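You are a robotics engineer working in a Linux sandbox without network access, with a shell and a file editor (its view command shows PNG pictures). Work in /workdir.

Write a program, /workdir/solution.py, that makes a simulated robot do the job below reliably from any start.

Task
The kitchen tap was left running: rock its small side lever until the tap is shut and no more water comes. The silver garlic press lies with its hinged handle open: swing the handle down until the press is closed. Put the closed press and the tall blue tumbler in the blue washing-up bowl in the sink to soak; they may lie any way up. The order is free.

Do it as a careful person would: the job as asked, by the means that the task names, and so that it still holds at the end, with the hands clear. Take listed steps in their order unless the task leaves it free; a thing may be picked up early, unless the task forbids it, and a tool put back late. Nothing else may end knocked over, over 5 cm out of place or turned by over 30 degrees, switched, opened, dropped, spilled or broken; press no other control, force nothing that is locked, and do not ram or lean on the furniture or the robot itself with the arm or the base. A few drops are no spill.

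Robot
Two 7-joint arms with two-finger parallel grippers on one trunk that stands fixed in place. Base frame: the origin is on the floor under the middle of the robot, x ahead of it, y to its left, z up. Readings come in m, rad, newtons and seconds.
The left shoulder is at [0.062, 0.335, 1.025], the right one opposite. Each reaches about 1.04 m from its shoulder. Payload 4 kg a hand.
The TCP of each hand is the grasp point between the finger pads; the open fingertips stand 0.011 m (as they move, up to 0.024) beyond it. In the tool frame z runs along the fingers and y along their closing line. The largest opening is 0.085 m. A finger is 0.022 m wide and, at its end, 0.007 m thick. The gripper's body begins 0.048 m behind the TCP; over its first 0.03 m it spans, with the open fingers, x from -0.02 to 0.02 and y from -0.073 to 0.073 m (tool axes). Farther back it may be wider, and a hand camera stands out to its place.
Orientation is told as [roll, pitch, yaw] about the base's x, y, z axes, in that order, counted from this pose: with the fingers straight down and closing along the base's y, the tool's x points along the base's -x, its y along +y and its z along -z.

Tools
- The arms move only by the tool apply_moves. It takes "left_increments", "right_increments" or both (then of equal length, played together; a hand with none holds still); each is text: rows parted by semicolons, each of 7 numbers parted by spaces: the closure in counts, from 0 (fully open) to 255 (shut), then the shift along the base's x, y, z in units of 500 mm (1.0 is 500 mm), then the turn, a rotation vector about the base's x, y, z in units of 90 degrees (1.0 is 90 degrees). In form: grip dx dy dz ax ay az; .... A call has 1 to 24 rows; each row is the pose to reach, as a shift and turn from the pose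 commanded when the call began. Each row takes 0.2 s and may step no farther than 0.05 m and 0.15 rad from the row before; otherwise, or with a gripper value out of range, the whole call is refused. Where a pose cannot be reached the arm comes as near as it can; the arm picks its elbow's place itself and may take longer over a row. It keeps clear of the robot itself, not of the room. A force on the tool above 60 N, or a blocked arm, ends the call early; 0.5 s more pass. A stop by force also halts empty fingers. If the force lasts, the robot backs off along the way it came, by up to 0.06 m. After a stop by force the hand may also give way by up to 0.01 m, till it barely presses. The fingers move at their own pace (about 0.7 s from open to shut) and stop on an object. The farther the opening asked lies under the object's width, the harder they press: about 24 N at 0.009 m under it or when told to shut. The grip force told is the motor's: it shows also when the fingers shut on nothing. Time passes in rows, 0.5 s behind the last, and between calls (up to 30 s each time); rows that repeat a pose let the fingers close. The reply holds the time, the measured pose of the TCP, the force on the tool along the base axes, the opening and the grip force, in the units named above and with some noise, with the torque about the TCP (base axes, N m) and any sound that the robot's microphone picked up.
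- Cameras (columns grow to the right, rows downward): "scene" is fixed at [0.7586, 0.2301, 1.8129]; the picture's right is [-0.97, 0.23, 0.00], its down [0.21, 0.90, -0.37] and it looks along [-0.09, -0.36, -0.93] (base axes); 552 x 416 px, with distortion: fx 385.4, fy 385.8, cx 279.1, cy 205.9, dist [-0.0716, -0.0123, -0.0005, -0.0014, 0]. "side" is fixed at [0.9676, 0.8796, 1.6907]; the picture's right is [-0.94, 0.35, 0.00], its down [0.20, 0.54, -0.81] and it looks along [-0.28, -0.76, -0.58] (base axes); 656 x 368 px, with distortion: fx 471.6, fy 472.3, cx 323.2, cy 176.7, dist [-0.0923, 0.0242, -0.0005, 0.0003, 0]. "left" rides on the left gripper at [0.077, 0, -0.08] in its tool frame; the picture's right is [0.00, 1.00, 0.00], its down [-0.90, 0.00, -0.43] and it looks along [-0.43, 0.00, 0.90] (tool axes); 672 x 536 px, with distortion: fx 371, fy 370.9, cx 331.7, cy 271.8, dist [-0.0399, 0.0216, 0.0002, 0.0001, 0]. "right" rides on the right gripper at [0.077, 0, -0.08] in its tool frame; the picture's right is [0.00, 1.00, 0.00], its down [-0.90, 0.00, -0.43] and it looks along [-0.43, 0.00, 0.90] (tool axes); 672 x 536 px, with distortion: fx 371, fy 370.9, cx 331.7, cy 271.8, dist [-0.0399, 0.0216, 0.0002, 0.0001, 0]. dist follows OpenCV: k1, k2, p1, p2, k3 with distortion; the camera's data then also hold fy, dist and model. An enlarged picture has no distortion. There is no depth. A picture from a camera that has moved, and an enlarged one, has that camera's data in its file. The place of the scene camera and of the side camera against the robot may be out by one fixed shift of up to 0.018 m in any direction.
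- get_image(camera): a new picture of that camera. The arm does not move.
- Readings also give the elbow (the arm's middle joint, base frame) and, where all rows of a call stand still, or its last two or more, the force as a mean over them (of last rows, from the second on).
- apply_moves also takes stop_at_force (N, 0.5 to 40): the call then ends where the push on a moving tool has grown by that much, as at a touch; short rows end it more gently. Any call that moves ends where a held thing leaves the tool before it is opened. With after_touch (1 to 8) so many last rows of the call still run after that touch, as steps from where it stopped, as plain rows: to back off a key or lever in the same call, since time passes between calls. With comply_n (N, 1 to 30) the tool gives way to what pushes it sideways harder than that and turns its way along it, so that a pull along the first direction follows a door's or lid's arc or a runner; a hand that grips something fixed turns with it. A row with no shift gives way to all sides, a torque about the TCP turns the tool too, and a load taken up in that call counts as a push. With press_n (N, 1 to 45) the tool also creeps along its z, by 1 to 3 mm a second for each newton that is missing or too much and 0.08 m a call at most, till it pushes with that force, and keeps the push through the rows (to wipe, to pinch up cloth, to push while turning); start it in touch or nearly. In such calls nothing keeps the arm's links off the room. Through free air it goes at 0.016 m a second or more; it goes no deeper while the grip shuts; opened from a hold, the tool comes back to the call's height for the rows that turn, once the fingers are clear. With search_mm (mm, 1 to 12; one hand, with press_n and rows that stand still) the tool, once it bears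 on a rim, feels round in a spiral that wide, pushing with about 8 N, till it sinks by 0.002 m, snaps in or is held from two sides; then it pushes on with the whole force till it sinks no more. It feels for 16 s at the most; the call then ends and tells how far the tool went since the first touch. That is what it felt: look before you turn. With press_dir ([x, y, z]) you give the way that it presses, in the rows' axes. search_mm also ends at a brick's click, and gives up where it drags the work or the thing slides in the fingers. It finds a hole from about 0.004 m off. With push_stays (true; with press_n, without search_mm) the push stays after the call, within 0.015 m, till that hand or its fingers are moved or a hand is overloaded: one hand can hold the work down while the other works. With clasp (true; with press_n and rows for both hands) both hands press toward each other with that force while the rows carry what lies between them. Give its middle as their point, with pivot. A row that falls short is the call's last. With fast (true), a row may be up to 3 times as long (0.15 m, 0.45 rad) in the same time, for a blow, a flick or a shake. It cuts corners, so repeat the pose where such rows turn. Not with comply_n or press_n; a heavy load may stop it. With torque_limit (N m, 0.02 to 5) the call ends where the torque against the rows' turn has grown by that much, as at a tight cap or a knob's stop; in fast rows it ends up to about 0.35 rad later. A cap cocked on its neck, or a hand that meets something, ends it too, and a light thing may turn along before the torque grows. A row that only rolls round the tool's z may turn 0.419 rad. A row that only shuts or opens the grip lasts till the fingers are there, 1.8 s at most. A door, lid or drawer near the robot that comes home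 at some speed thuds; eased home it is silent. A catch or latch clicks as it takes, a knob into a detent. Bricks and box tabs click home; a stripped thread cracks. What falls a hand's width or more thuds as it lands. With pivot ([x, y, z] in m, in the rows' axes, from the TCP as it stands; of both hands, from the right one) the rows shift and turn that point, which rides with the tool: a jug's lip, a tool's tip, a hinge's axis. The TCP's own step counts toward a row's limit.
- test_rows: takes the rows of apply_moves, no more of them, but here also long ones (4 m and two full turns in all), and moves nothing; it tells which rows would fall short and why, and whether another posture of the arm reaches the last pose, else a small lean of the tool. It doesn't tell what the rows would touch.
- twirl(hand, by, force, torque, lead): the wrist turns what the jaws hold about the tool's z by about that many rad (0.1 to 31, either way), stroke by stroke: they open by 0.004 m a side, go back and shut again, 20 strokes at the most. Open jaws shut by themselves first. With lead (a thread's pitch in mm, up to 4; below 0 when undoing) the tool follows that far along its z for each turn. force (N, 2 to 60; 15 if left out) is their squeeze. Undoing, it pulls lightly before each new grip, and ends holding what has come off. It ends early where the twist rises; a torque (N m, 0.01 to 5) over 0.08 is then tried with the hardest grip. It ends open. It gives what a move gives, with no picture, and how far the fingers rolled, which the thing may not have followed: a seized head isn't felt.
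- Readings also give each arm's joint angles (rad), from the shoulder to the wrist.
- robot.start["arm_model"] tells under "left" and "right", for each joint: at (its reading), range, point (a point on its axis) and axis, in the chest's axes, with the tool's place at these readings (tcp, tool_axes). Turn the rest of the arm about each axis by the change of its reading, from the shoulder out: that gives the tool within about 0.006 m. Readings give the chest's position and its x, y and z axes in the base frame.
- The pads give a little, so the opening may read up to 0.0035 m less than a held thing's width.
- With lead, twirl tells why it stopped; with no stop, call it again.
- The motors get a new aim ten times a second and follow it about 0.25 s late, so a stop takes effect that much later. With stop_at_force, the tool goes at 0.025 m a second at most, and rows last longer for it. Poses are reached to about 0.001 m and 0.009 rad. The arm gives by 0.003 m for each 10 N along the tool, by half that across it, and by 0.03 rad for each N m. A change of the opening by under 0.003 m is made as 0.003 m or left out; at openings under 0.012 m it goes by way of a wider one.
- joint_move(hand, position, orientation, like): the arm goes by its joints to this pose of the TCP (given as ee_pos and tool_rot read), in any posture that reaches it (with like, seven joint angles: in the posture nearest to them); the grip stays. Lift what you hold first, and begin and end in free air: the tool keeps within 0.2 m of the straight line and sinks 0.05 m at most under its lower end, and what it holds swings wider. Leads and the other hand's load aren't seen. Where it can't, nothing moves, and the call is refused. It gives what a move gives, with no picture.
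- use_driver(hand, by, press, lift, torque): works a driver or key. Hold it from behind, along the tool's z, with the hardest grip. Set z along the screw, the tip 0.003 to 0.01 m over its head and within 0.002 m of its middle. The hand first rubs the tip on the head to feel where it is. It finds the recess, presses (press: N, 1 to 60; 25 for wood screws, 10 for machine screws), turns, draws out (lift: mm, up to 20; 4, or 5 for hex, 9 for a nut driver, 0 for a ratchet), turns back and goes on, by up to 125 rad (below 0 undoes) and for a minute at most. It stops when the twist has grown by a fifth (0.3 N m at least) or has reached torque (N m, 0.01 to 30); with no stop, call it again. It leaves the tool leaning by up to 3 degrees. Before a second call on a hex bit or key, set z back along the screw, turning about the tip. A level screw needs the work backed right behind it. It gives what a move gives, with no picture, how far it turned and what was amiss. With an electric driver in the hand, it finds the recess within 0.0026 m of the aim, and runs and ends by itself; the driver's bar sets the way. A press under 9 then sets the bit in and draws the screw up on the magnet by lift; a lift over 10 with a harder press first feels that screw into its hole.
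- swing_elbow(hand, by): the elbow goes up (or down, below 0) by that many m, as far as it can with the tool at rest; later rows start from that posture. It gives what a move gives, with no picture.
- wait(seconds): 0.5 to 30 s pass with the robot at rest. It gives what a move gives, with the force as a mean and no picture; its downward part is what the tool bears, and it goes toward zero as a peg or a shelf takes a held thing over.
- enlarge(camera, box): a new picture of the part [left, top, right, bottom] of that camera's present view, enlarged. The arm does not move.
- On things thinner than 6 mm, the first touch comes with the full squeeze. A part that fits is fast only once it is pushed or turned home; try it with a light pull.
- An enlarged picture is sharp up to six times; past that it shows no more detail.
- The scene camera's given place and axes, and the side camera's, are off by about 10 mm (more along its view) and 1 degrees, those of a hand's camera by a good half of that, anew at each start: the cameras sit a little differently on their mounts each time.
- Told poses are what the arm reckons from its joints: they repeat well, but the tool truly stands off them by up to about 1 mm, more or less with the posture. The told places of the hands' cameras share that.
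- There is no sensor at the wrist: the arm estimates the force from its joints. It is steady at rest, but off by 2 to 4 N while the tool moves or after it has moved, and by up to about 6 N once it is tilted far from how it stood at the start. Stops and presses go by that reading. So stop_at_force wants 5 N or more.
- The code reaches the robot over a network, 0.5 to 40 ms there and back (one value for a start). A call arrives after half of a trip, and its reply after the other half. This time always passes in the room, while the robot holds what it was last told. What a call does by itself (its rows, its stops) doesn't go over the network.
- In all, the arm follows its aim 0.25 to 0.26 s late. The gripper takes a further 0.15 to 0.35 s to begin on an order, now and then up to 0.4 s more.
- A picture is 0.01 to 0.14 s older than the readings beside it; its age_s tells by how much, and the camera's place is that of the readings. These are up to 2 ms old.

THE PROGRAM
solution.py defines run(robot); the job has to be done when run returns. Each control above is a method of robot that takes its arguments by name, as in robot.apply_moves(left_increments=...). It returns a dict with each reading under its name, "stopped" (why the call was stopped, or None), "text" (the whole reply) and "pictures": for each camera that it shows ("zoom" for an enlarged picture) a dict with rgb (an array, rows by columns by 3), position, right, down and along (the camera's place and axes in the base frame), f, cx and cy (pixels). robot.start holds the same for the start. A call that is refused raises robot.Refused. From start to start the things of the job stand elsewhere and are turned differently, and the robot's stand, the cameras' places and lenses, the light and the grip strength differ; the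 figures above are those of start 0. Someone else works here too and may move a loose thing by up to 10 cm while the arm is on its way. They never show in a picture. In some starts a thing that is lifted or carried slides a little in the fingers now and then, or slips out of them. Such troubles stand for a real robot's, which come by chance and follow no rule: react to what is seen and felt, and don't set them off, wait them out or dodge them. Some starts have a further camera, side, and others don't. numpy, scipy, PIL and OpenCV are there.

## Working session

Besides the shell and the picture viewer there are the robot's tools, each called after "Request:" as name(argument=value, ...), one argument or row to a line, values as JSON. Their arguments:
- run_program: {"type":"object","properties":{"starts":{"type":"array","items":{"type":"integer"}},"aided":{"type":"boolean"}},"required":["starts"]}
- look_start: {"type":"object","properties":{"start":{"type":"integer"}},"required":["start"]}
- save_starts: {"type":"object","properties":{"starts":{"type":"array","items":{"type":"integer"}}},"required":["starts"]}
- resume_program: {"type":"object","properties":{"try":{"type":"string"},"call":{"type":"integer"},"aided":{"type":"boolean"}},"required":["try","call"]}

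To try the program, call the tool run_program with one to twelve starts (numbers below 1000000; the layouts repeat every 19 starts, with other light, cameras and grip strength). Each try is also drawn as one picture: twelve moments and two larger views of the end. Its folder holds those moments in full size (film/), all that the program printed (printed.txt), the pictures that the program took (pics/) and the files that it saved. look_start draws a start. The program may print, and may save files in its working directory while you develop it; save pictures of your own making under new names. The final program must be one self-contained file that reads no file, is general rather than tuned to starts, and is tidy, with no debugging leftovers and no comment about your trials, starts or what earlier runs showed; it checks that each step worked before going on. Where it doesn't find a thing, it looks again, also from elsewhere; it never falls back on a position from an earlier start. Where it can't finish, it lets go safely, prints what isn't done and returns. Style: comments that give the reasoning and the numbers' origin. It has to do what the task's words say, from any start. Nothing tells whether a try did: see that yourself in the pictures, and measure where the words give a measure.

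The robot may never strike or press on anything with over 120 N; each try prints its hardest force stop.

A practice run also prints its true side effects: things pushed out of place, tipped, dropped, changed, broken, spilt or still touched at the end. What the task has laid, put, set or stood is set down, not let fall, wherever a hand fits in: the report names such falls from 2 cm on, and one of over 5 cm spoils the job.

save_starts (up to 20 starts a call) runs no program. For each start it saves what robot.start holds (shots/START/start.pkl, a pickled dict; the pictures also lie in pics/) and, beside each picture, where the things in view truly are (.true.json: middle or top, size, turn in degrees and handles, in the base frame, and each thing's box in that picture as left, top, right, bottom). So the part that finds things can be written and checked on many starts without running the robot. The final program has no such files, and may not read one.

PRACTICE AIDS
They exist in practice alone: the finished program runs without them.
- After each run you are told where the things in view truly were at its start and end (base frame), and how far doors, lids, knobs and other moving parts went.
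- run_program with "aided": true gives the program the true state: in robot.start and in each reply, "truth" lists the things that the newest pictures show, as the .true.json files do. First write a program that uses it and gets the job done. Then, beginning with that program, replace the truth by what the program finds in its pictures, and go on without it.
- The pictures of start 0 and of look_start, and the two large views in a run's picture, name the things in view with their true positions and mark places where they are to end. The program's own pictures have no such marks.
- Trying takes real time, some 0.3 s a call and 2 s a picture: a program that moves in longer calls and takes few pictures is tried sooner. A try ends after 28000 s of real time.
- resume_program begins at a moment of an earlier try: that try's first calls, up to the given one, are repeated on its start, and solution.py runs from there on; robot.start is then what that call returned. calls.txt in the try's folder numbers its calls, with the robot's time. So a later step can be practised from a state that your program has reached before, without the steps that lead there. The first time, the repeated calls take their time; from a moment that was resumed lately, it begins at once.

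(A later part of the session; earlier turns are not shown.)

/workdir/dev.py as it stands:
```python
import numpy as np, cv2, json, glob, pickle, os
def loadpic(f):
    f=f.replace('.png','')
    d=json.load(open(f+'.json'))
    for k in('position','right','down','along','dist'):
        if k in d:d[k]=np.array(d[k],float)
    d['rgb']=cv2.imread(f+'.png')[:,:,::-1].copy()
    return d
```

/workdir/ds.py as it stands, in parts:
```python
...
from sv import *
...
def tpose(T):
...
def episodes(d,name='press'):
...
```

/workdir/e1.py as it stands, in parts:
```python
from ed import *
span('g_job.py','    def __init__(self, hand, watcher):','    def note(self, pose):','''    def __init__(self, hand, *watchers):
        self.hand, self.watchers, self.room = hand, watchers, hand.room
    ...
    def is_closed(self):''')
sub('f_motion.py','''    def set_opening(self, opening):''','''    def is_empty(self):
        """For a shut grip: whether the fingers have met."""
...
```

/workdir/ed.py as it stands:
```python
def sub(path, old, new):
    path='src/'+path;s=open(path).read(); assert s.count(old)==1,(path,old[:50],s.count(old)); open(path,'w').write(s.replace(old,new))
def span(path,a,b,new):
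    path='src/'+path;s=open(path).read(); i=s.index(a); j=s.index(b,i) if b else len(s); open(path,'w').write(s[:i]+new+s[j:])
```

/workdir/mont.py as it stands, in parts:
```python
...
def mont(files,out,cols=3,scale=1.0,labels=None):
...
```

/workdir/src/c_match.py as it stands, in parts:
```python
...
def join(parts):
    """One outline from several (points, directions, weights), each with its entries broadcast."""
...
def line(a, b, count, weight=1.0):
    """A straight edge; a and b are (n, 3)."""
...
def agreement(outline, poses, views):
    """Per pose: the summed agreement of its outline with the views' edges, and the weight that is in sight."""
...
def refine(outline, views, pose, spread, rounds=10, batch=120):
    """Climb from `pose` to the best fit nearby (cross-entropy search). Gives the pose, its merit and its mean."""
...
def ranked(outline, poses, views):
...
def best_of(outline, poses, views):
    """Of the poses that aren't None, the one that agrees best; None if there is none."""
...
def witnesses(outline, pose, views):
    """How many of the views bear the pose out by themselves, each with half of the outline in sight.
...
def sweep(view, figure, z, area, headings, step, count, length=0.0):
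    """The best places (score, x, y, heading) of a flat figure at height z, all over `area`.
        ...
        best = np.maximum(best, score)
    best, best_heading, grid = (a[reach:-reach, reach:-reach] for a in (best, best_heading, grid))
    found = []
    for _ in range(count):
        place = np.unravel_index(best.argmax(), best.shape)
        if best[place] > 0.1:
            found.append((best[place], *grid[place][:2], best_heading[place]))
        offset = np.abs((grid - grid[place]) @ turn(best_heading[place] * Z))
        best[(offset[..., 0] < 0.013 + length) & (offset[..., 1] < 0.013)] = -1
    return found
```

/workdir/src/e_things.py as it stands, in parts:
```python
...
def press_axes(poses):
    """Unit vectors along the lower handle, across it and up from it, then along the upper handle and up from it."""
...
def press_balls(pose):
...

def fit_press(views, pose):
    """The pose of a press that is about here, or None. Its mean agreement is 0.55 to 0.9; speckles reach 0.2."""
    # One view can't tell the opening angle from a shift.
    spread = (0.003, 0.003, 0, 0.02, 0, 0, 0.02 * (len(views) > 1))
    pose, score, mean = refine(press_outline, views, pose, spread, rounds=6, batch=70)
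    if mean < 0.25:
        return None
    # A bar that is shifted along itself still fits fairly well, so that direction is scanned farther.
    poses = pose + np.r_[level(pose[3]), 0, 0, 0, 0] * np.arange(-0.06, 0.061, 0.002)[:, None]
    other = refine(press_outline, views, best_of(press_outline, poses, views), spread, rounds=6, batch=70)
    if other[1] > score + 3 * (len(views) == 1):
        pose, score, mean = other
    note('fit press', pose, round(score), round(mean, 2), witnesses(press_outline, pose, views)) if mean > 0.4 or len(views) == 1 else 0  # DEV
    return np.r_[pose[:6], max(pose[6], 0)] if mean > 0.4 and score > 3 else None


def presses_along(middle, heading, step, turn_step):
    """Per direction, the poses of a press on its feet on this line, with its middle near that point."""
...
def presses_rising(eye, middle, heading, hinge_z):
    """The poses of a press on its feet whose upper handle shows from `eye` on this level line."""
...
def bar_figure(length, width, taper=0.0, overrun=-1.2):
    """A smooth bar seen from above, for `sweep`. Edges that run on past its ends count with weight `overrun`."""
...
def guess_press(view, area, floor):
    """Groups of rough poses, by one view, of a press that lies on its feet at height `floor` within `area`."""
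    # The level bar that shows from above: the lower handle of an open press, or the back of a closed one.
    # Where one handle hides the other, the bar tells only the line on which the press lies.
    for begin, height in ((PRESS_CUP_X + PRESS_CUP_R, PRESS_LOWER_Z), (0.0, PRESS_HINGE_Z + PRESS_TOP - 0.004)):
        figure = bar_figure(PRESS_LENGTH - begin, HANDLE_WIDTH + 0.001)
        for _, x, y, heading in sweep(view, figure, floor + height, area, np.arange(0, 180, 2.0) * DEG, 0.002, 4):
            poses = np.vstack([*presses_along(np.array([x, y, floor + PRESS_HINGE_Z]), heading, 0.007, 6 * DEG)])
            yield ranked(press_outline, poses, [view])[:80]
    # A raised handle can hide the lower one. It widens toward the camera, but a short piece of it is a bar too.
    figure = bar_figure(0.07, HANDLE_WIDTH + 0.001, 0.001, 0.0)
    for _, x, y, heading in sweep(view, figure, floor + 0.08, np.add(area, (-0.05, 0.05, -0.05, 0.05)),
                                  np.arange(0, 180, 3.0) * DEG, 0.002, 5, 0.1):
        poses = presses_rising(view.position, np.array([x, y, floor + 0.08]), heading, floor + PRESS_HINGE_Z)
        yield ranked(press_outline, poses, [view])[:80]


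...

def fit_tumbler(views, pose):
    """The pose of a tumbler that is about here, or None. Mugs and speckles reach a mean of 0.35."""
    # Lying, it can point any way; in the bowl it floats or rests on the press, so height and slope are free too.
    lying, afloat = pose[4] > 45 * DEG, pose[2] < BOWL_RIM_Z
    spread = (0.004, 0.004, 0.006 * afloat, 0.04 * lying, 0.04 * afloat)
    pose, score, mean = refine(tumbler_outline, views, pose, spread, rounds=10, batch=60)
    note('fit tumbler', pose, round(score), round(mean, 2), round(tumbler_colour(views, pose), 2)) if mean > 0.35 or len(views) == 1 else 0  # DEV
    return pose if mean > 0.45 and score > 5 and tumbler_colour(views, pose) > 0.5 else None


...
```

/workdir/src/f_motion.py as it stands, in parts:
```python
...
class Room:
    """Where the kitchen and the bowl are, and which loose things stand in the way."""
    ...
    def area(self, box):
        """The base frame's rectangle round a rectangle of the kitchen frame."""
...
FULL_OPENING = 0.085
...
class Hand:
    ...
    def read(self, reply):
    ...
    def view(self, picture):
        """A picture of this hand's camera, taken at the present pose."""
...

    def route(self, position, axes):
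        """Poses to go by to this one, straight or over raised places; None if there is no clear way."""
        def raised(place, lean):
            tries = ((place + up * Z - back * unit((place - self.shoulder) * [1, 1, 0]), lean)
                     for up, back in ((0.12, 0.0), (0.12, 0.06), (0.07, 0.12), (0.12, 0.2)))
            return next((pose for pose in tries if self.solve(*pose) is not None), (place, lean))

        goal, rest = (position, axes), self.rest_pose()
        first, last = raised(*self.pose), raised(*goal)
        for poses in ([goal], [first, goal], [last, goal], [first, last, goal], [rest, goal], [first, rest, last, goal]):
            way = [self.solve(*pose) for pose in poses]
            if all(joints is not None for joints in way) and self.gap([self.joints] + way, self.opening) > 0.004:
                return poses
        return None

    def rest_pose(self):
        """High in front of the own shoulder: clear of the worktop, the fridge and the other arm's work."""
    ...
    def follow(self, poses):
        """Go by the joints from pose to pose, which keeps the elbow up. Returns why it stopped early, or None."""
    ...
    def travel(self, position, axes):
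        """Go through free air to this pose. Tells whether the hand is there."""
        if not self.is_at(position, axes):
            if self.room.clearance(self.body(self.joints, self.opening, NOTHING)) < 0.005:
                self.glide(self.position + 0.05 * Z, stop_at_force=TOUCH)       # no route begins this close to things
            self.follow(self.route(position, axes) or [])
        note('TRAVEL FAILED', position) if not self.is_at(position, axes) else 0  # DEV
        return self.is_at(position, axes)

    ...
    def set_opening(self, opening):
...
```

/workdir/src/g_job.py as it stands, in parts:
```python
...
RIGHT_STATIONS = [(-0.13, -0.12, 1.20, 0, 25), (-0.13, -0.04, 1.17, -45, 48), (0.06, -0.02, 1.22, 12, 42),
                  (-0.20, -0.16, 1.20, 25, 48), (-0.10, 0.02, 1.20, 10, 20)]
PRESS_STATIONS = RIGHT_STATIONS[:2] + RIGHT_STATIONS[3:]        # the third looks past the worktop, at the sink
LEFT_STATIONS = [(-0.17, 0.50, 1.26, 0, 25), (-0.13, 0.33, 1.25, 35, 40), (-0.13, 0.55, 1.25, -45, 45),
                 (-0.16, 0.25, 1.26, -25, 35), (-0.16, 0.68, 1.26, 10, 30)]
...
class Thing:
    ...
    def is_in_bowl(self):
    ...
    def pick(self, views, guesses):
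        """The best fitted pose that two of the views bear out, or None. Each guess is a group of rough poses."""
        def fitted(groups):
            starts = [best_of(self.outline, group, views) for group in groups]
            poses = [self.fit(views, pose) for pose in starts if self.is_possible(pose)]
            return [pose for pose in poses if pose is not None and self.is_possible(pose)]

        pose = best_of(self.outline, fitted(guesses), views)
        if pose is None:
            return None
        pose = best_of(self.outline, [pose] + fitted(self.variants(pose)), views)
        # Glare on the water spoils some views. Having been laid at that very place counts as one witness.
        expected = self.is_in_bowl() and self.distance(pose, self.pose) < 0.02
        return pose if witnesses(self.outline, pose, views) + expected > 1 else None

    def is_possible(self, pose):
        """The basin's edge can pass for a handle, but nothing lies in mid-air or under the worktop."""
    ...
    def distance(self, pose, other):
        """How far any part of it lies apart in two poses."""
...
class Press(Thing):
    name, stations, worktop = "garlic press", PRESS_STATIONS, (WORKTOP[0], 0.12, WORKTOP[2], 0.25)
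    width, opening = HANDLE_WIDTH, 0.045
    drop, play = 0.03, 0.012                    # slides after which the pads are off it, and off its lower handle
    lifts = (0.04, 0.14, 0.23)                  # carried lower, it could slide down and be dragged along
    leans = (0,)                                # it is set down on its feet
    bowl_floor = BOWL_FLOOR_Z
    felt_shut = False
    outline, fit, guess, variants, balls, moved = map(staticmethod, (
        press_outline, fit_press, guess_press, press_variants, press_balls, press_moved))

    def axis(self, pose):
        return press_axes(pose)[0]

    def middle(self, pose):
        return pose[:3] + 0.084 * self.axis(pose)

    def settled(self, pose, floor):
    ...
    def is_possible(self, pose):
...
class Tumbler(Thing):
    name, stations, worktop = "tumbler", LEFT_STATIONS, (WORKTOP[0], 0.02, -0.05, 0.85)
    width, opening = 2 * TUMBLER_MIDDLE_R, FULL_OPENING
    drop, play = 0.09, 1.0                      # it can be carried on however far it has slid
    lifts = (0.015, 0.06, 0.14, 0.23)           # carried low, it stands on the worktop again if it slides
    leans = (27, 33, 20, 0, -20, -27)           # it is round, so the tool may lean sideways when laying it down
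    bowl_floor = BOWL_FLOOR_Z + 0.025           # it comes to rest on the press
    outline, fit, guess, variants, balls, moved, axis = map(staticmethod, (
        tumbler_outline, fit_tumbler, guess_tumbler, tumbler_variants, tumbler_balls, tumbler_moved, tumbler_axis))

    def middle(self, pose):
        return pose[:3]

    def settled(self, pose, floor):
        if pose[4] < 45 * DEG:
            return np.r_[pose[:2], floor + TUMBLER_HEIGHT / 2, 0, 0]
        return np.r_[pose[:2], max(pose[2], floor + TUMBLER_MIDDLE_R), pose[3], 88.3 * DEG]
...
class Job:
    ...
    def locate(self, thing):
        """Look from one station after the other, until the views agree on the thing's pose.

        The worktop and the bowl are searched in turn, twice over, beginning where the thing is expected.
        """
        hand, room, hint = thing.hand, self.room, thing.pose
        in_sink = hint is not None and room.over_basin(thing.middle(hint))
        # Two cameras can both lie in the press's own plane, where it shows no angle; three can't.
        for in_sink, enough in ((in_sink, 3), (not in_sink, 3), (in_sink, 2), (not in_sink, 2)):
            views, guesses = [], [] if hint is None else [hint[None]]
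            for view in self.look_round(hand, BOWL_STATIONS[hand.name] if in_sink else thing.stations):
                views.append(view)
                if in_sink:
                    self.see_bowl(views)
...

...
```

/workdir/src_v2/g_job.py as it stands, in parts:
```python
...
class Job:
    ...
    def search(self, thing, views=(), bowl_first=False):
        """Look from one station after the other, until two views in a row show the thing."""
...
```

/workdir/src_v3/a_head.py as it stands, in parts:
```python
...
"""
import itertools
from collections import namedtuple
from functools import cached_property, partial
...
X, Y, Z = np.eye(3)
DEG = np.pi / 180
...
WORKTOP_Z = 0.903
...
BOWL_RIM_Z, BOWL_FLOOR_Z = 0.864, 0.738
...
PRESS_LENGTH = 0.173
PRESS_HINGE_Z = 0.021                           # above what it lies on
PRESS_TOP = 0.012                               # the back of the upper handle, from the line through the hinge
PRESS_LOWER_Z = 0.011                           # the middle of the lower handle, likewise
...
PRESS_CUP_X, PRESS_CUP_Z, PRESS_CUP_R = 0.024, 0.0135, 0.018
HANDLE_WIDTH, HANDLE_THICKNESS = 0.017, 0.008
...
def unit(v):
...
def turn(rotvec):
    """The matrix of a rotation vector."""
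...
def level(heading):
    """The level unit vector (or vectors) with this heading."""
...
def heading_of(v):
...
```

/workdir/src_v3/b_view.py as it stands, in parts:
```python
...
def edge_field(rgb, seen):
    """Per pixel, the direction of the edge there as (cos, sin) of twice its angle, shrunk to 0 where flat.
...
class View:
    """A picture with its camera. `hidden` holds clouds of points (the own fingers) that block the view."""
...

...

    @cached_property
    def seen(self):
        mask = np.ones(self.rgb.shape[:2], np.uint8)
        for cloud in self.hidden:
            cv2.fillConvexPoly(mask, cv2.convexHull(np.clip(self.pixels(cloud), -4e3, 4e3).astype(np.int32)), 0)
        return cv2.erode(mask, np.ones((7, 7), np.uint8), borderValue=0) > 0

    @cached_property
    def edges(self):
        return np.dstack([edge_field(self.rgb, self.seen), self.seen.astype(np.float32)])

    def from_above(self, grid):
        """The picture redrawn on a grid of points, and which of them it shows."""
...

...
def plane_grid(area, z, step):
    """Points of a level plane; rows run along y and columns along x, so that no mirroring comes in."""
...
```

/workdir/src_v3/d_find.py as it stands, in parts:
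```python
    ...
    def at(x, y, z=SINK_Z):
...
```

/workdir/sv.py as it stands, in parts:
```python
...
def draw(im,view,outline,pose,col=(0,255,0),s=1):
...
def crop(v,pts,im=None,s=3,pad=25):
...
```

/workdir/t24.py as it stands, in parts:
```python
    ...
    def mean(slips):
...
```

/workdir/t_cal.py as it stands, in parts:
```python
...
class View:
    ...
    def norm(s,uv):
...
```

View /workdir/view/s.png

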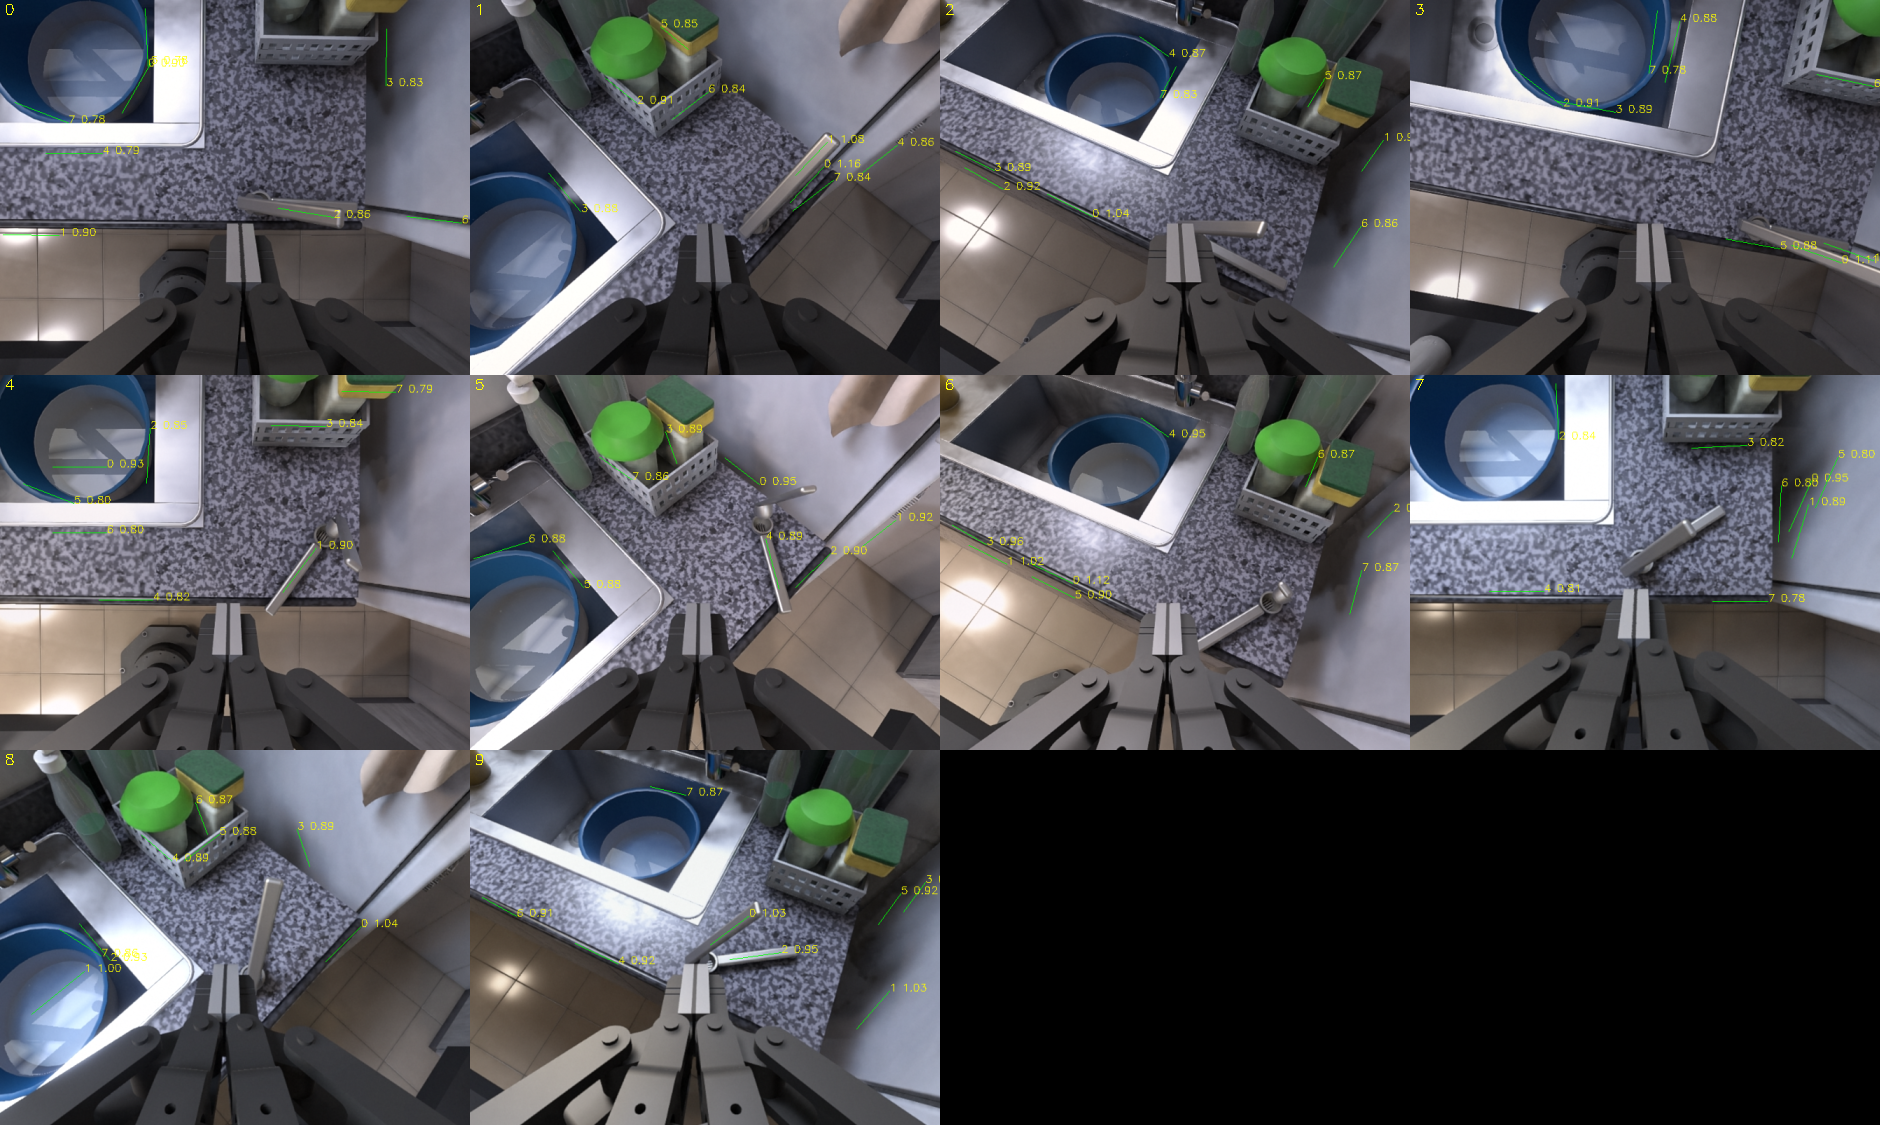

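```bash
cd /workdir && cat > mkbench.py <<'EOF'
# collect press-locate episodes on the worktop into one pickle
from ds import *
B=[]
for d in sorted(glob.glob('runs/01[3-9]_start*'))+sorted(glob.glob('runs/02*_start*')):
    try: V,room,E=episodes(d)
    except Exception as e: print(d,e);continue
    if d.endswith('019_start17'): E=[([11,12,13,14],None)]
    done=set()
    for ids,f in E:
        if len(ids)<2: continue
        vs=[V[i] for i in ids]
        if 'garlic press' not in vs[-1].T: continue
        tp=tpose(vs[-1].T);key=tuple(tp.round(3))
        if key in done: continue
        done.add(key);r=refine(press_outline,vs,tp,(.002,.002,0,.01,0,0,.01))
        B.append(dict(d=d[5:],ids=ids,views=[(v.rgb,v.focal,v.centre,v.dist,v.position,v.axes,v.hidden) for v in vs],pose=r[0],mean=r[2],frame=room.pose,bowl=room.bowl))
pickle.dump(B,open('bench.pkl','wb'));print(len(B),[(b['d'],len(b['ids']),round(b['mean'],2)) for b in B if b['mean']<.5])
EOF
python mkbench.py 2>&1 | tail -5 | cut -c1-900
cat > bench.py <<'EOF'
from sv import *
class H: pass
def load(sel=lambda b:True):
    for b in pickle.load(open('bench.pkl','rb')):
        if not sel(b): continue
        vs=[]
        for rgb,f,c,dist,pos,ax,hid in b['views']:
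            v=View.__new__(View);v.rgb,v.focal,v.centre,v.dist,v.position,v.axes,v.hidden=rgb,f,c,dist,pos,ax,hid;vs.append(v)
        room=Room(b['frame']);room.bowl=b['bowl'];h=H();h.room=room
        yield b,vs,room,Press(h)
EOF
cat > t32.py <<'EOF'
from bench import *
def sweep2(views, figure, z, area, headings, step, count, length=0.0):
    points, directions, weights = (part[0] for part in figure)
    reach = int(np.linalg.norm(points, axis=1).max() / step) + 2
    grid = plane_grid(np.array(area) + reach * step * np.array([-1, 1, -1, 1]), z, step)
    field = np.mean([edge_field(*view.from_above(grid)) for view in views],0)
    best, best_heading = np.full(grid.shape[:2], -1.0, np.float32), np.zeros(grid.shape[:2])
    for heading in headings:
        spin = turn(heading * Z)
        column, row = (np.round(points @ spin.T / step).astype(int)[:, :2] + reach).T
        angle = 2 * heading_of((directions @ spin.T).T)
        score = 0
        for channel, part in enumerate((np.cos(angle), np.sin(angle))):
            kernel = np.zeros((2 * reach + 1, 2 * reach + 1), np.float32)
            np.add.at(kernel, (row, column), weights * part / weights[weights > 0].sum())
            score = score + cv2.filter2D(field[..., channel], -1, kernel, borderType=cv2.BORDER_CONSTANT)
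        best_heading[score > best] = heading
        best = np.maximum(best, score)
    best, best_heading, grid = (a[reach:-reach, reach:-reach] for a in (best, best_heading, grid))
    found = []
    for _ in range(count):
        place = np.unravel_index(best.argmax(), best.shape)
        if best[place] > 0.05:
            found.append((best[place], *grid[place][:2], best_heading[place]))
        offset = np.abs((grid - grid[place]) @ turn(best_heading[place] * Z))
        best[(offset[..., 0] < 0.013 + length) & (offset[..., 1] < 0.007)] = -1
    return found
for b,vs,room,p in load(lambda b:b['pose'][2]>.9 and b['mean']>.45):
    tp=b['pose'];op=tp[6]>.3
    begin,height=((PRESS_CUP_X + PRESS_CUP_R, PRESS_LOWER_Z) if op else (0.0, PRESS_HINGE_Z + PRESS_TOP - 0.004))
    figure = bar_figure(PRESS_LENGTH - begin, HANDLE_WIDTH + 0.001);mid=tp[:3]+(begin+PRESS_LENGTH)/2*level(tp[3]);row=[]
    for sub in [vs]+[[v] for v in vs]:
        F=sweep2(sub,figure,WORKTOP_Z+height,room.area(p.worktop),np.arange(0,180,2.)*DEG,.002,30,.04)
        hit=[k for k,(s,x,y,h) in enumerate(F) if abs(np.sin(h-tp[3]))<.06 and abs((np.r_[x,y,0]-mid)@level(tp[3]+90*DEG))<.006 and abs((np.r_[x,y,0]-mid)@level(tp[3]))<.08]
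        row.append(str(hit[0]) if hit else '-')
    print(b['d'],'O' if op else 'c',row[0],'|',*row[1:],end=' ;  ',flush=True)
EOF
python t32.py
```

```text
runs/014_start2 [Errno 2] No such file or directory: 'runs/014_start2/looks.pkl'
runs/015_start2 [Errno 2] No such file or directory: 'runs/015_start2/looks.pkl'
56 [('013_start2', 4, np.float64(0.04)), ('019_start2', 3, np.float64(0.47))]
013_start2 O 0 | 0 0 ;  013_start5 O 0 | 0 0 ;  017_start11 O 9 | 17 - 1 ;  018_start11 O 11 | 2 - - 0 ;  018_start11 c 0 | 1 2 ;  018_start11 c 0 | 0 0 ;  018_start11 c 0 | 0 0 ;  018_start11 c 4 | 3 - ;  018_start13 O 1 | 2 0 ;  018_start13 c 0 | 1 0 ;  018_start13 c 0 | 0 1 ;  018_start14 O 4 | 8 2 - 1 ;  018_start14 c 0 | 1 0 ;  018_start2 O 0 | 0 0 ;  018_start2 c 0 | 0 0 ;  018_start2 c 0 | 0 0 ;  018_start2 c 0 | 0 0 ;  018_start2 c 0 | 0 0 ;  018_start6 O 0 | 0 0 ;  018_start6 c 0 | 0 0 ;  018_start6 c 0 | 0 0 ;  018_start6 c 0 | 0 0 ;  018_start9 O 0 | 0 9 ;  018_start9 c 0 | 0 1 ;  019_start11 O 8 | - 1 - 0 ;  019_start11 c 5 | 1 2 - ;  019_start13 O 0 | 1 0 0 ;  019_start13 c 0 | 1 0 0 ;  019_start14 O 3 | 9 1 0 ;  019_start14 c 0 | 1 0 0 ;  019_start14 c 0 | 1 0 0 ;  019_start15 O 0 | 0 0 2 ;  019_start15 c 0 | 0 0 1 ;  019_start16 O 1 | - 0 25 ;  019_start16 c 0 | 0 0 0 ;  019_start17 O - | 22 3 - - ;  019_start18 O 0 | 0 0 0 ;  019_start18 c 0 | 0 0 0 ;  019_start2 O 0 | 0 0 0 ;  019_start2 c 0 | 1 0 0 ;  019_start2 c 0 | 0 0 0 ;  019_start2 c 0 | 0 0 0 ;  
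```

```bash
cd /workdir && cat > t33.py <<'EOF'
from bench import *
exec(open('t32.py').read().split('for b,vs')[0])
WO=float(sys.argv[1]);WC=float(sys.argv[2])
def fig(length,width,taper,overrun):
    half, beyond = length / 2 * X[None], 0.04 * X
    parts = [(line(-half, half, 60)[0], Y, -WC)]
    for side in (width / 2 * Y, -width / 2 * Y):
        parts += [line(side - half - slant, side + half + slant, 60, 0.5) for slant in (taper * Y, -taper * Y)]
        parts += [line(side + sign * (half + beyond / 8), side + sign * (half + beyond), 16, overrun) for sign in (1, -1)]
        out=side+0.006*unit(side);parts+=[line(out-half,out+half,60,-WO)]
    return join(parts)
R=[];U=[]
for b,vs,room,p in load(lambda b:b['pose'][2]>.9 and b['mean']>.45 and b['d'][:3]=='019'):
    tp=b['pose'];op=tp[6]>.3
    begin,height=((PRESS_CUP_X + PRESS_CUP_R, PRESS_LOWER_Z) if op else (0.0, PRESS_HINGE_Z + PRESS_TOP - 0.004))
    figure = fig(PRESS_LENGTH - begin, HANDLE_WIDTH + 0.001,0,-1.2);mid=tp[:3]+(begin+PRESS_LENGTH)/2*level(tp[3]);row=[];ru=[]
    for v in vs:
        F=sweep2([v],figure,WORKTOP_Z+height,room.area(p.worktop),np.arange(0,180,2.)*DEG,.002,20,.04)
        hit=[k for k,(s,x,y,h) in enumerate(F) if abs(np.sin(h-tp[3]))<.06 and abs((np.r_[x,y,0]-mid)@level(tp[3]+90*DEG))<.006 and abs((np.r_[x,y,0]-mid)@level(tp[3]))<.08]
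        row.append(str(hit[0]) if hit else '-')
        if op:
            F=sweep2([v],fig(.07,.018,.001,0),WORKTOP_Z+.08,np.add(room.area(p.worktop),(-.05,.05,-.05,.05)),np.arange(0,180,3.)*DEG,.002,20,.1)
            _,_,_,up,bk=press_axes(tp);pts=tp[:3]+.008*bk+np.outer((.02,.16),up)
            hit=[k for k,(s,x,y,h) in enumerate(F) if np.abs((pts-v.position)@unit(np.cross(np.r_[x,y,WORKTOP_Z+.08]-v.position,level(h)))).max()<.007]
            ru.append(str(hit[0]) if hit else '-')
    print(b['d'][9:],','.join(row),'U '+','.join(ru) if op else '',end=' ; ',flush=True)
print()
EOF
(python t33.py 0 0.3 > a.txt; python t33.py 0.8 0.3 >> a.txt) & (python t33.py 0.5 0.3 > b.txt;  python t33.py 0.5 0.8 >> b.txt); wait; cat a.txt b.txt
```

```text
11 -,1,-,0 U 11,0,-,0 ; 11 1,2,-  ; 13 1,0,0 U 11,0,- ; 13 1,0,0  ; 14 9,1,0 U 12,11,0 ; 14 1,0,0  ; 14 1,0,0  ; 15 0,0,2 U -,-,9 ; 15 0,0,1  ; 16 -,0,- U -,-,1 ; 16 0,0,0  ; 17 -,3,-,- U 2,1,-,0 ; 18 0,0,0 U -,0,8 ; 18 0,0,0  ; 2 0,0,0 U -,-,1 ; 2 1,0,0  ; 2 0,0,0  ; 2 0,0,0  ; 
11 -,-,-,- U -,1,19,0 ; 11 9,7,-  ; 13 2,-,2 U 7,4,15 ; 13 0,0,0  ; 14 17,-,0 U -,-,0 ; 14 0,0,2  ; 14 0,0,0  ; 15 0,0,4 U -,7,15 ; 15 0,1,1  ; 16 -,0,10 U 10,17,8 ; 16 0,0,0  ; 17 -,-,-,- U -,1,-,0 ; 18 0,0,0 U -,0,4 ; 18 0,0,0  ; 2 0,0,0 U -,17,0 ; 2 2,0,0  ; 2 0,0,7  ; 2 0,0,5  ; 
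11 -,15,-,- U -,1,18,0 ; 11 4,4,-  ; 13 3,-,1 U 3,1,17 ; 13 0,0,0  ; 14 9,-,0 U -,9,0 ; 14 1,0,2  ; 14 0,0,0  ; 15 0,0,2 U -,-,11 ; 15 0,0,1  ; 16 -,0,- U 10,-,3 ; 16 0,0,0  ; 17 -,6,-,- U 14,1,-,0 ; 18 0,0,0 U -,0,4 ; 18 0,0,0  ; 2 0,0,0 U -,11,0 ; 2 2,0,0  ; 2 0,0,3  ; 2 0,0,0  ; 
11 -,-,-,- U -,3,-,6 ; 11 12,7,-  ; 13 7,-,9 U 8,2,- ; 13 2,2,3  ; 14 -,-,2 U -,-,0 ; 14 1,0,5  ; 14 1,0,2  ; 15 0,0,8 U -,-,8 ; 15 0,0,3  ; 16 -,0,- U -,-,11 ; 16 1,0,2  ; 17 -,-,-,- U -,3,-,1 ; 18 0,0,0 U -,2,1 ; 18 1,1,1  ; 2 0,0,0 U -,6,0 ; 2 0,0,0  ; 2 4,0,9  ; 2 0,0,7  ; 
```

```bash
cd /workdir && python - <<'EOF'
from ed import *
sub('c_match.py','(offset[..., 1] < 0.013)]','(offset[..., 1] < 0.008)]')
sub('e_things.py','np.arange(0, 180, 2.0) * DEG, 0.002, 4):','np.arange(0, 180, 2.0) * DEG, 0.002, 4, 0.04):')
EOF
cat > t34.py <<'EOF'
from bench import *
import copy
def soft(v,s,g):
    w=copy.copy(v);e=v.edges.copy();e[...,:2]=g*cv2.GaussianBlur(np.ascontiguousarray(e[...,:2]),(0,0),s);w.edges=e;return w
def fams(view,area,floor):
    for begin, height in ((PRESS_CUP_X + PRESS_CUP_R, PRESS_LOWER_Z), (0.0, PRESS_HINGE_Z + PRESS_TOP - 0.004)):
        figure = bar_figure(PRESS_LENGTH - begin, HANDLE_WIDTH + 0.001)
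        for _, x, y, heading in sweep(view, figure, floor + height, area, np.arange(0, 180, 2.0) * DEG, 0.002, 4,.04):
            yield np.vstack([*presses_along(np.array([x, y, floor + PRESS_HINGE_Z]), heading, 0.007, 6 * DEG)])
    figure = bar_figure(0.07, HANDLE_WIDTH + 0.001, 0.001, 0.0)
    for _, x, y, heading in sweep(view, figure, floor + 0.08, np.add(area, (-0.05, 0.05, -0.05, 0.05)),np.arange(0, 180, 3.0) * DEG, 0.002, 4, 0.1):
        yield presses_rising(view.position, np.array([x, y, floor + 0.08]), heading, floor + PRESS_HINGE_Z)
def pts(P):
    al,_,_,up,_=press_axes(P);return np.stack([P[:,:3],P[:,:3]+.17*al,P[:,:3]+.17*up],1)
k=int(sys.argv[1]);tot={}
for n,(b,vs,room,p) in enumerate(load(lambda b:b['pose'][2]>.9 and b['mean']>.45 and b['pose'][6]>.3 and len(b['ids'])>2)):
    if n%2!=k: continue
    tp=b['pose'];row=[]
    for v in vs:
        for P in fams(v,room.area(p.worktop),WORKTOP_Z):
            e=np.linalg.norm(pts(P)-pts(tp[None]),axis=2).max(1)
            if e.min()>.03: continue
            s=''
            for name,(sg,g,top) in dict(A=(0,0,80),A2=(0,0,9999),B=(2,1.6,80),C=(3.5,2.2,80),C2=(3.5,2.2,9999)).items():
                ws=[soft(x,sg,g) for x in vs] if sg else vs;w=ws[vs.index(v)]
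                st=best_of(press_outline,ranked(press_outline,P,[w])[:top],ws)
                if sg: st=refine(press_outline,ws,st,(.006,.006,0,.05,0,0,.05),rounds=6,batch=70)[0]
                r=fit_press(vs,st);ok=r is not None and p.distance(r,tp)<.012
                s+='.' if r is None else '#' if ok else 'x';tot[name]=tot.get(name,0)+ok
            row.append('%d:%s'%(1e3*e.min(),s))
        row.append('|')
    print(b['d'],*row,flush=True)
print(tot)
EOF
python t34.py 0 > a.txt & python t34.py 1 > b.txt; wait; cat a.txt b.txt
```

```text
017_start11 23:xxxxx 21:xxxxx | | 24:...xx 5:##### |
018_start14 | 7:xxx## 5:xxxxx | | 3:##### 13:..xxx 7:xxxxx 21:..... 5:##### |
019_start13 2:##### | 7:xxxxx 10:..xxx 5:##### | 3:##### 20:..### 6:..... |
019_start15 2:xx#xx | 2:xx#xx 14:..### 9:..xxx | 2:x##xx |
019_start17 5:##### | 15:..#.. 13:..xxx 12:..#xx 13:.#.## 22:..... 16:...xx 21:....# 28:..... | | 20:..xxx 25:...xx 20:...xx 14:..xxx 26:...## 6:##### |
019_start2 3:##### 8:xxxxx | 4:##### 12:xx... 11:..... 12:...xx | 4:##### 11:xx.xx 5:##### |
{'A': np.int64(12), 'A2': np.int64(14), 'B': np.int64(19), 'C': np.int64(17), 'C2': np.int64(18)}
018_start11 17:..... 6:xxxxx 20:..... 18:..... 7:xxx## | | | 3:##### 21:xxxxx 23:xxxxx 8:...xx 15:.xxxx 29:...xx |
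019_start11 | 17:..x.. 6:xxxx# 21:..... 6:##### 19:..... | | 3:##### 22:...xx 24:xxxxx 3:##### 7:.x.xx 10:xxxxx 29:..xxx |
019_start14 | 8:xxx## | 2:##### 14:..### 6:xxxxx 21:..... 5:##### |
019_start16 | 4:##### 5:...## | 8:.#### 5:##### |
019_start18 2:##### 28:..xxx 6:xxxxx | 2:##### 13:..xxx 8:xxxxx 7:##### | 5:##### 12:xxxxx 14:..### 22:..... 14:..### |
{'A': np.int64(12), 'A2': np.int64(13), 'B': np.int64(16), 'C': np.int64(19), 'C2': np.int64(20)}
```

```bash
cd /workdir && python - <<'EOF'
from ed import *
sub('a_head.py','import itertools\n','import copy\nimport itertools\n')
sub('b_view.py','''    def from_above(self, grid):''','''    @cached_property
    def softened(self):
        """This view with its edges smeared out, so that an outline finds them from farther off."""
        view = copy.copy(self)
        view.edges = self.edges.copy()
        view.edges[..., :2] = 2 * cv2.GaussianBlur(self.edges, (0, 0), 3)[..., :2]
        return view

    def from_above(self, grid):''')
sub('e_things.py','''def fit_press(views, pose):
    """The pose of a press that is about here, or None. Its mean agreement is 0.55 to 0.9; speckles reach 0.2."""
    # One view can't tell the opening angle from a shift.
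    spread = (0.003, 0.003, 0, 0.02, 0, 0, 0.02 * (len(views) > 1))
''','''def press_spread(views, pose):
    """How far a search strays in each entry of the pose. One view can't tell the opening angle from a shift."""
    return np.array([0.003, 0.003, 0, 0.02, 0, 0, 0.02 * (len(views) > 1)])


def fit_press(views, pose):
    """The pose of a press that is about here, or None. Its mean agreement is 0.55 to 0.9; speckles reach 0.2."""
    spread = press_spread(views, pose)
''')
sub('e_things.py','''def fit_tumbler(views, pose):
    """The pose of a tumbler that is about here, or None. Mugs and speckles reach a mean of 0.35."""
    # Lying, it can point any way; in the bowl it floats or rests on the press, so height and slope are free too.
    lying, afloat = pose[4] > 45 * DEG, pose[2] < BOWL_RIM_Z
    spread = (0.004, 0.004, 0.006 * afloat, 0.04 * lying, 0.04 * afloat)
    pose, score, mean = refine(tumbler_outline, views, pose, spread, rounds=10, batch=60)
''','''def tumbler_spread(views, pose):
    """Lying, it can point any way; in the bowl it may rest on the press, so height and slope are free too."""
    lying, in_sink = pose[4] > 45 * DEG, pose[2] < BOWL_RIM_Z
    return np.array([0.004, 0.004, 0.006 * in_sink, 0.04 * lying, 0.04 * in_sink])


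def fit_tumbler(views, pose):
    """The pose of a tumbler that is about here, or None. Mugs and speckles reach a mean of 0.35."""
    pose, score, mean = refine(tumbler_outline, views, pose, tumbler_spread(views, pose), rounds=10, batch=60)
''')
sub('e_things.py','yield ranked(press_outline, poses, [view])[:80]\n    # A raised','yield ranked(press_outline, poses, [view.softened])[:120]\n    # A raised')
sub('e_things.py','yield ranked(press_outline, poses, [view])[:80]\n','yield ranked(press_outline, poses, [view.softened])[:120]\n')
sub('e_things.py','0.002, 5, 0.1):','0.002, 4, 0.1):')
span('g_job.py','        def fitted(groups):','        # Glare on','''        def best_fit(starts):
            poses = [self.fit(views, pose) for pose in starts if self.is_possible(pose)]
            return best_of(self.outline, [pose for pose in poses if pose is not None and self.is_possible(pose)], views)

        soft = [view.softened for view in views]
        rough = np.array([pose for pose in (best_of(self.outline, group, soft) for group in guesses) if self.is_possible(pose)])
        rough = list(ranked(self.outline, rough, soft)[:10]) if len(rough) else []
        pose = best_fit(rough + [refine(self.outline, soft, pose, 2 * self.spread(views, pose), 5, 60)[0] for pose in rough])
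        if pose is None:
            return None
        pose = best_fit([pose] + [best_of(self.outline, group, views) for group in self.variants(pose)])
''')
sub('g_job.py','''    outline, fit, guess, variants, balls, moved = map(staticmethod, (
        press_outline, fit_press, guess_press, press_variants, press_balls, press_moved))''','''    outline, spread, fit, guess, variants, balls, moved = map(staticmethod, (
        press_outline, press_spread, fit_press, guess_press, press_variants, press_balls, press_moved))''')
sub('g_job.py','''    outline, fit, guess, variants, balls, moved, axis = map(staticmethod, (
        tumbler_outline, fit_tumbler, guess_tumbler,''','''    outline, spread, fit, guess, variants, balls, moved, axis = map(staticmethod, (
        tumbler_outline, tumbler_spread, fit_tumbler, guess_tumbler,''')
sub('g_job.py','''PRESS_STATIONS = RIGHT_STATIONS[:2] + RIGHT_STATIONS[3:]        # the third looks past the worktop, at the sink
''','''PRESS_STATIONS = RIGHT_STATIONS[:2] + [(-0.03, -0.16, 1.20, 0, -3), (-0.24, -0.16, 1.20, 15, 36), (-0.10, 0.02, 1.20, 10, 20)]
''')
sub('g_job.py','''        for in_sink, enough in ((in_sink, 3), (not in_sink, 3), (in_sink, 2), (not in_sink, 2)):
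''','''        # The second round is less strict, and opens the fingers to see what they have hidden.
        for (enough, opening), in_sink in itertools.product(((3, 0.0), (2, FULL_OPENING)), (in_sink, not in_sink)):
            hand.set_opening(opening)
''')
sub('g_job.py','''        expected = self.is_in_bowl() and''','''        expected = pose is not None and self.is_in_bowl() and''')
sub('g_job.py','''        return pose if witnesses(self.outline, pose, views) + expected > 1 else None''','''        return pose if pose is not None and witnesses(self.outline, pose, views) + expected > 1 else None''')
EOF
cat > t35.py <<'EOF'
from bench import *
k=int(sys.argv[1])
for n,(b,vs,room,p) in enumerate(load(lambda b:b['mean']>.3 and (len(sys.argv)<3 or re.search(sys.argv[2],b['d'])))):
    if n%2!=k: continue
    tp=b['pose'];sink=tp[2]<.85;t0=time.time();p.pose=tp+[.5,0,0,0,0,0,0] if tp[6]<.3 else None
    g=[x for v in vs for x in (p.guess(v,np.repeat(room.bowl,2)+[-.05,.05,-.05,.05],p.bowl_floor) if sink else p.guess(v,room.area(p.worktop),WORKTOP_Z))]
    t1=time.time();r=p.pick(vs,g)
    print(b['d'].replace('_start','/'),'%dv'%len(vs)+'S'*int(sink)+'O'*int(tp[6]>.3),'NONE' if r is None else '%.0f'%(1000*p.distance(r,tp)),end='; ',flush=True)
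print('%.0f+%.0fs'%(t1-t0,time.time()-t1))
EOF
sed -i '1a import re' bench.py; python t35.py 0 > a.txt 2>&1 & python t35.py 1 > b.txt 2>&1; wait; cat a.txt b.txt;  ./lg.sh runs/019_start2 452 474 | grep -v '^fit'; ./lg.sh runs/019_start13 219 237 | grep -v '^fit'
```

```text
013/2 2vO 0; 013/4 2vS 3; 013/7 2vS 0; 018/11 4vO 2; 018/11 2v 2; 018/11 2v 1; 018/13 2vO 3; 018/13 2v 25; 018/14 2v 30; 018/2 2v 2; 018/2 2v 0; 018/6 2vO 0; 018/6 2v 0; 018/6 2vS NONE; 018/9 2v 21; 019/11 4vO 1; 019/11 3vS 0; 019/13 3v 2; 019/14 3vO 0; 019/14 3v 1; 019/15 3vO 0; 019/15 3vS 5; 019/16 3v 7; 019/17 4vO 0; 019/18 3v 2; 019/2 3vO 0; 019/2 3v 0; 019/2 3vS NONE; 7+5s
013/3 2vS 285; 013/5 2vO 2; 017/11 3vO 0; 018/11 2v 0; 018/11 2v 2; 018/11 2vS 1; 018/13 2v 5; 018/14 4vO 0; 018/2 2vO 0; 018/2 2v 18; 018/2 2v 11; 018/6 2v 2; 018/6 2v 1; 018/9 2vO 0; 018/9 2vS NONE; 019/11 3v 1; 019/13 3vO 0; 019/13 3vS 1; 019/14 3v 4; 019/14 3vS 0; 019/15 3v 0; 019/16 3vO 1; 019/16 3vS 0; 019/18 3vO 0; 019/18 3vS 1; 019/2 3v 2; 019/2 3v 1; 10+6s
 t 452.2 [0.6871 0.0232 1.1003] w 0.0452 [ 1. -1. 2.] [ 0.7 0.7 0. 0.9 0.4 1.1 -0.7] 
LOOK 67 r
bowl [ 0.7847 -0.0351]
FOUND garlic press [ 0.8662 -0.0014 0.759 3.5191 0.0152]
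 t 462.5 [ 0.4296 -0.3302 1.24 ] w 0.0452 [ 1. -2. 2.] [ 0.1 -0.1 0.1 1.4 0. 1.5 -0. ] 
 t 464.5 [0.4672 0.302 1.2597] w 0.0852 [ 0. -1. -0.] [-0. -0. -0.1 1.3 0. 1.4 -0.1] 
LOOK 68 l
 t 469.2 [0.5075 0.133 1.2496] w 0.0852 [ 1. -0. -2.] [ 0.8 0.3 -0. 1.1 0.7 1.6 -1.4] 
LOOK 69 l
refused it found no way there; nothing moved
TRAVEL FAILED [0.507 0.3526 1.25 ]
 t 473.5 [0.4773 0.0526 1.2608] w 0.0852 [-1. 0. -0.] [ 0.6 0.1 -0.1 1.3 0.1 1.2 -0.3] 
LOOK 70 l
FOUND tumbler [0.5242 0.3122 1.003 ]
 t 219.4 [0.7767 0.058 0.7716] w 0.0181 [0. 0. 1.] [ 0.4 1.3 -0.5 0.8 0.6 0.8 -0.3] STOP r14 force on the tool changed by as much as wa
set down [-0.0018 -0.0007 0.0033]
 t 220.9 [0.7759 0.0575 0.7711] w 0.0452 [2. 1. 1.] [ 0.4 1.3 -0.5 0.7 0.6 0.8 -0.3] 
 t 222.6 [0.7425 0.0394 0.8529] w 0.0452 [2. 2. 1.] [ 0.3 1.1 -0.5 0.9 0.6 0.8 -0.3] 
 t 224.0 [0.7419 0.04 0.966 ] w 0.0452 [2. 0. 0.] [ 0.3 1. -0.5 0.8 0.5 1.1 -0.2] 
 t 226.2 [0.7209 0.0216 1.05 ] w 0.0452 [1. 1. 1.] [ 0.5 0.6 -0. 1.1 0.2 0.7 -0.3] 
LOOK 34 r | handle -0.0 | press [0.783, 0.065, 0.751] 118.0 0
bowl [0.7869 0.0623]
 t 230.4 [ 0.6803 -0.0483 1.1203] w 0.0452 [-0. -1. -0.] [ 0.3 0.4 -0. 1.3 -0.2 0.7 0.4] 
LOOK 35 r
bowl [0.787 0.0622]
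TRAVEL FAILED [0.6912 0.1218 1.1 ]
 t 236.9 [0.6408 0.0322 1.0801] w 0.0452 [ 1. -2. -0.] [ 0.7 0.4 0. 1.6 0.8 0.5 -1.1] 
LOOK 36 r
bowl [0.7868 0.0622]
FOUND garlic press [0.7143 0.0256 0.759 0.5049 0.0053]
```

```bash
cd /workdir && python - <<'EOF'
from ed import *
span('f_motion.py','    def route(self, position, axes):','        def raised','''    def routes(self, position, axes):
        """The clear ways to this pose, straight or over raised places, each as poses to go by."""
''')
sub('f_motion.py','''                return poses
        return None

    def rest_pose''','''                yield poses

    def rest_pose''')
sub('f_motion.py','''            self.follow(self.route(position, axes) or [])
''','''            for poses in self.routes(position, axes):
                if not (self.follow(poses) or "").startswith("refused"):
                    break
''')
EOF
cat > t36.py <<'EOF'
from bench import *
ims=[]
for b,vs,room,p in load(lambda b:b['mean']>.3 and b['pose'][2]<.85):
    tp=b['pose'];print(b['d'],tp,[round(np.divide(*agreement(press_outline,tp[None],[v]))[0],2) for v in vs])
    if b['d'] in('018_start6','019_start2','018_start9','013_start3'):
        for v in vs: ims.append(crop(v,press_balls(tp)[:,:3],draw(bgr(v,2),v,press_outline,tp,s=2) if v is vs[0] else None,2,40))
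ims=[cv2.copyMakeBorder(i,0,max(0,420-i.shape[0]),0,max(0,520-i.shape[1]),0)[:420,:520] for i in ims]
mont(ims,'view/s.png',3,1)
EOF
python t36.py
```

```text
013_start3 [ 0.7094 -0.0173  0.759   0.4639  0.      0.     -0.0483] [np.float64(0.65), np.float64(0.72)]
013_start4 [ 0.71    0.0274  0.759   0.5128  0.      0.     -0.0183] [np.float64(0.52), np.float64(0.66)]
013_start7 [ 0.865  -0.0006  0.759  -2.7657  0.      0.      0.0098] [np.float64(0.54), np.float64(0.59)]
018_start11 [ 0.713   0.0254  0.759   0.5142  0.      0.     -0.0042] [np.float64(0.67), np.float64(0.57)]
018_start6 [ 0.8668  0.0022  0.759  -2.7701  0.      0.     -0.0108] [np.float64(0.42), np.float64(0.62)]
018_start9 [ 0.8611  0.1042  0.759  -2.6493  0.      0.     -0.0303] [np.float64(0.54), np.float64(0.47)]
019_start11 [0.7109 0.0241 0.759  0.4801 0.     0.     0.0083] [np.float64(0.69), np.float64(0.4), np.float64(0.68)]
019_start13 [0.7143 0.0256 0.759  0.5039 0.     0.     0.0008] [np.float64(0.59), np.float64(0.69), np.float64(0.56)]
019_start14 [0.7125 0.0231 0.759  0.5034 0.     0.     0.0088] [np.float64(0.72), np.float64(0.64), np.float64(0.54)]
019_start15 [ 0.8646  0.0007  0.759  -2.7519  0.      0.      0.0233] [np.float64(0.74), np.float64(0.48), np.float64(0.55)]
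019_start16 [0.7079 0.0244 0.759  0.4938 0.     0.     0.0005] [np.float64(0.69), np.float64(0.43), np.float64(0.75)]
019_start18 [ 0.7055 -0.0689  0.759   0.3781  0.      0.     -0.0031] [np.float64(0.71), np.float64(0.46), np.float64(0.66)]
019_start2 [ 0.8663 -0.0014  0.759  -2.765   0.      0.      0.0181] [np.float64(0.47), np.float64(0.25), np.float64(0.7)]
```

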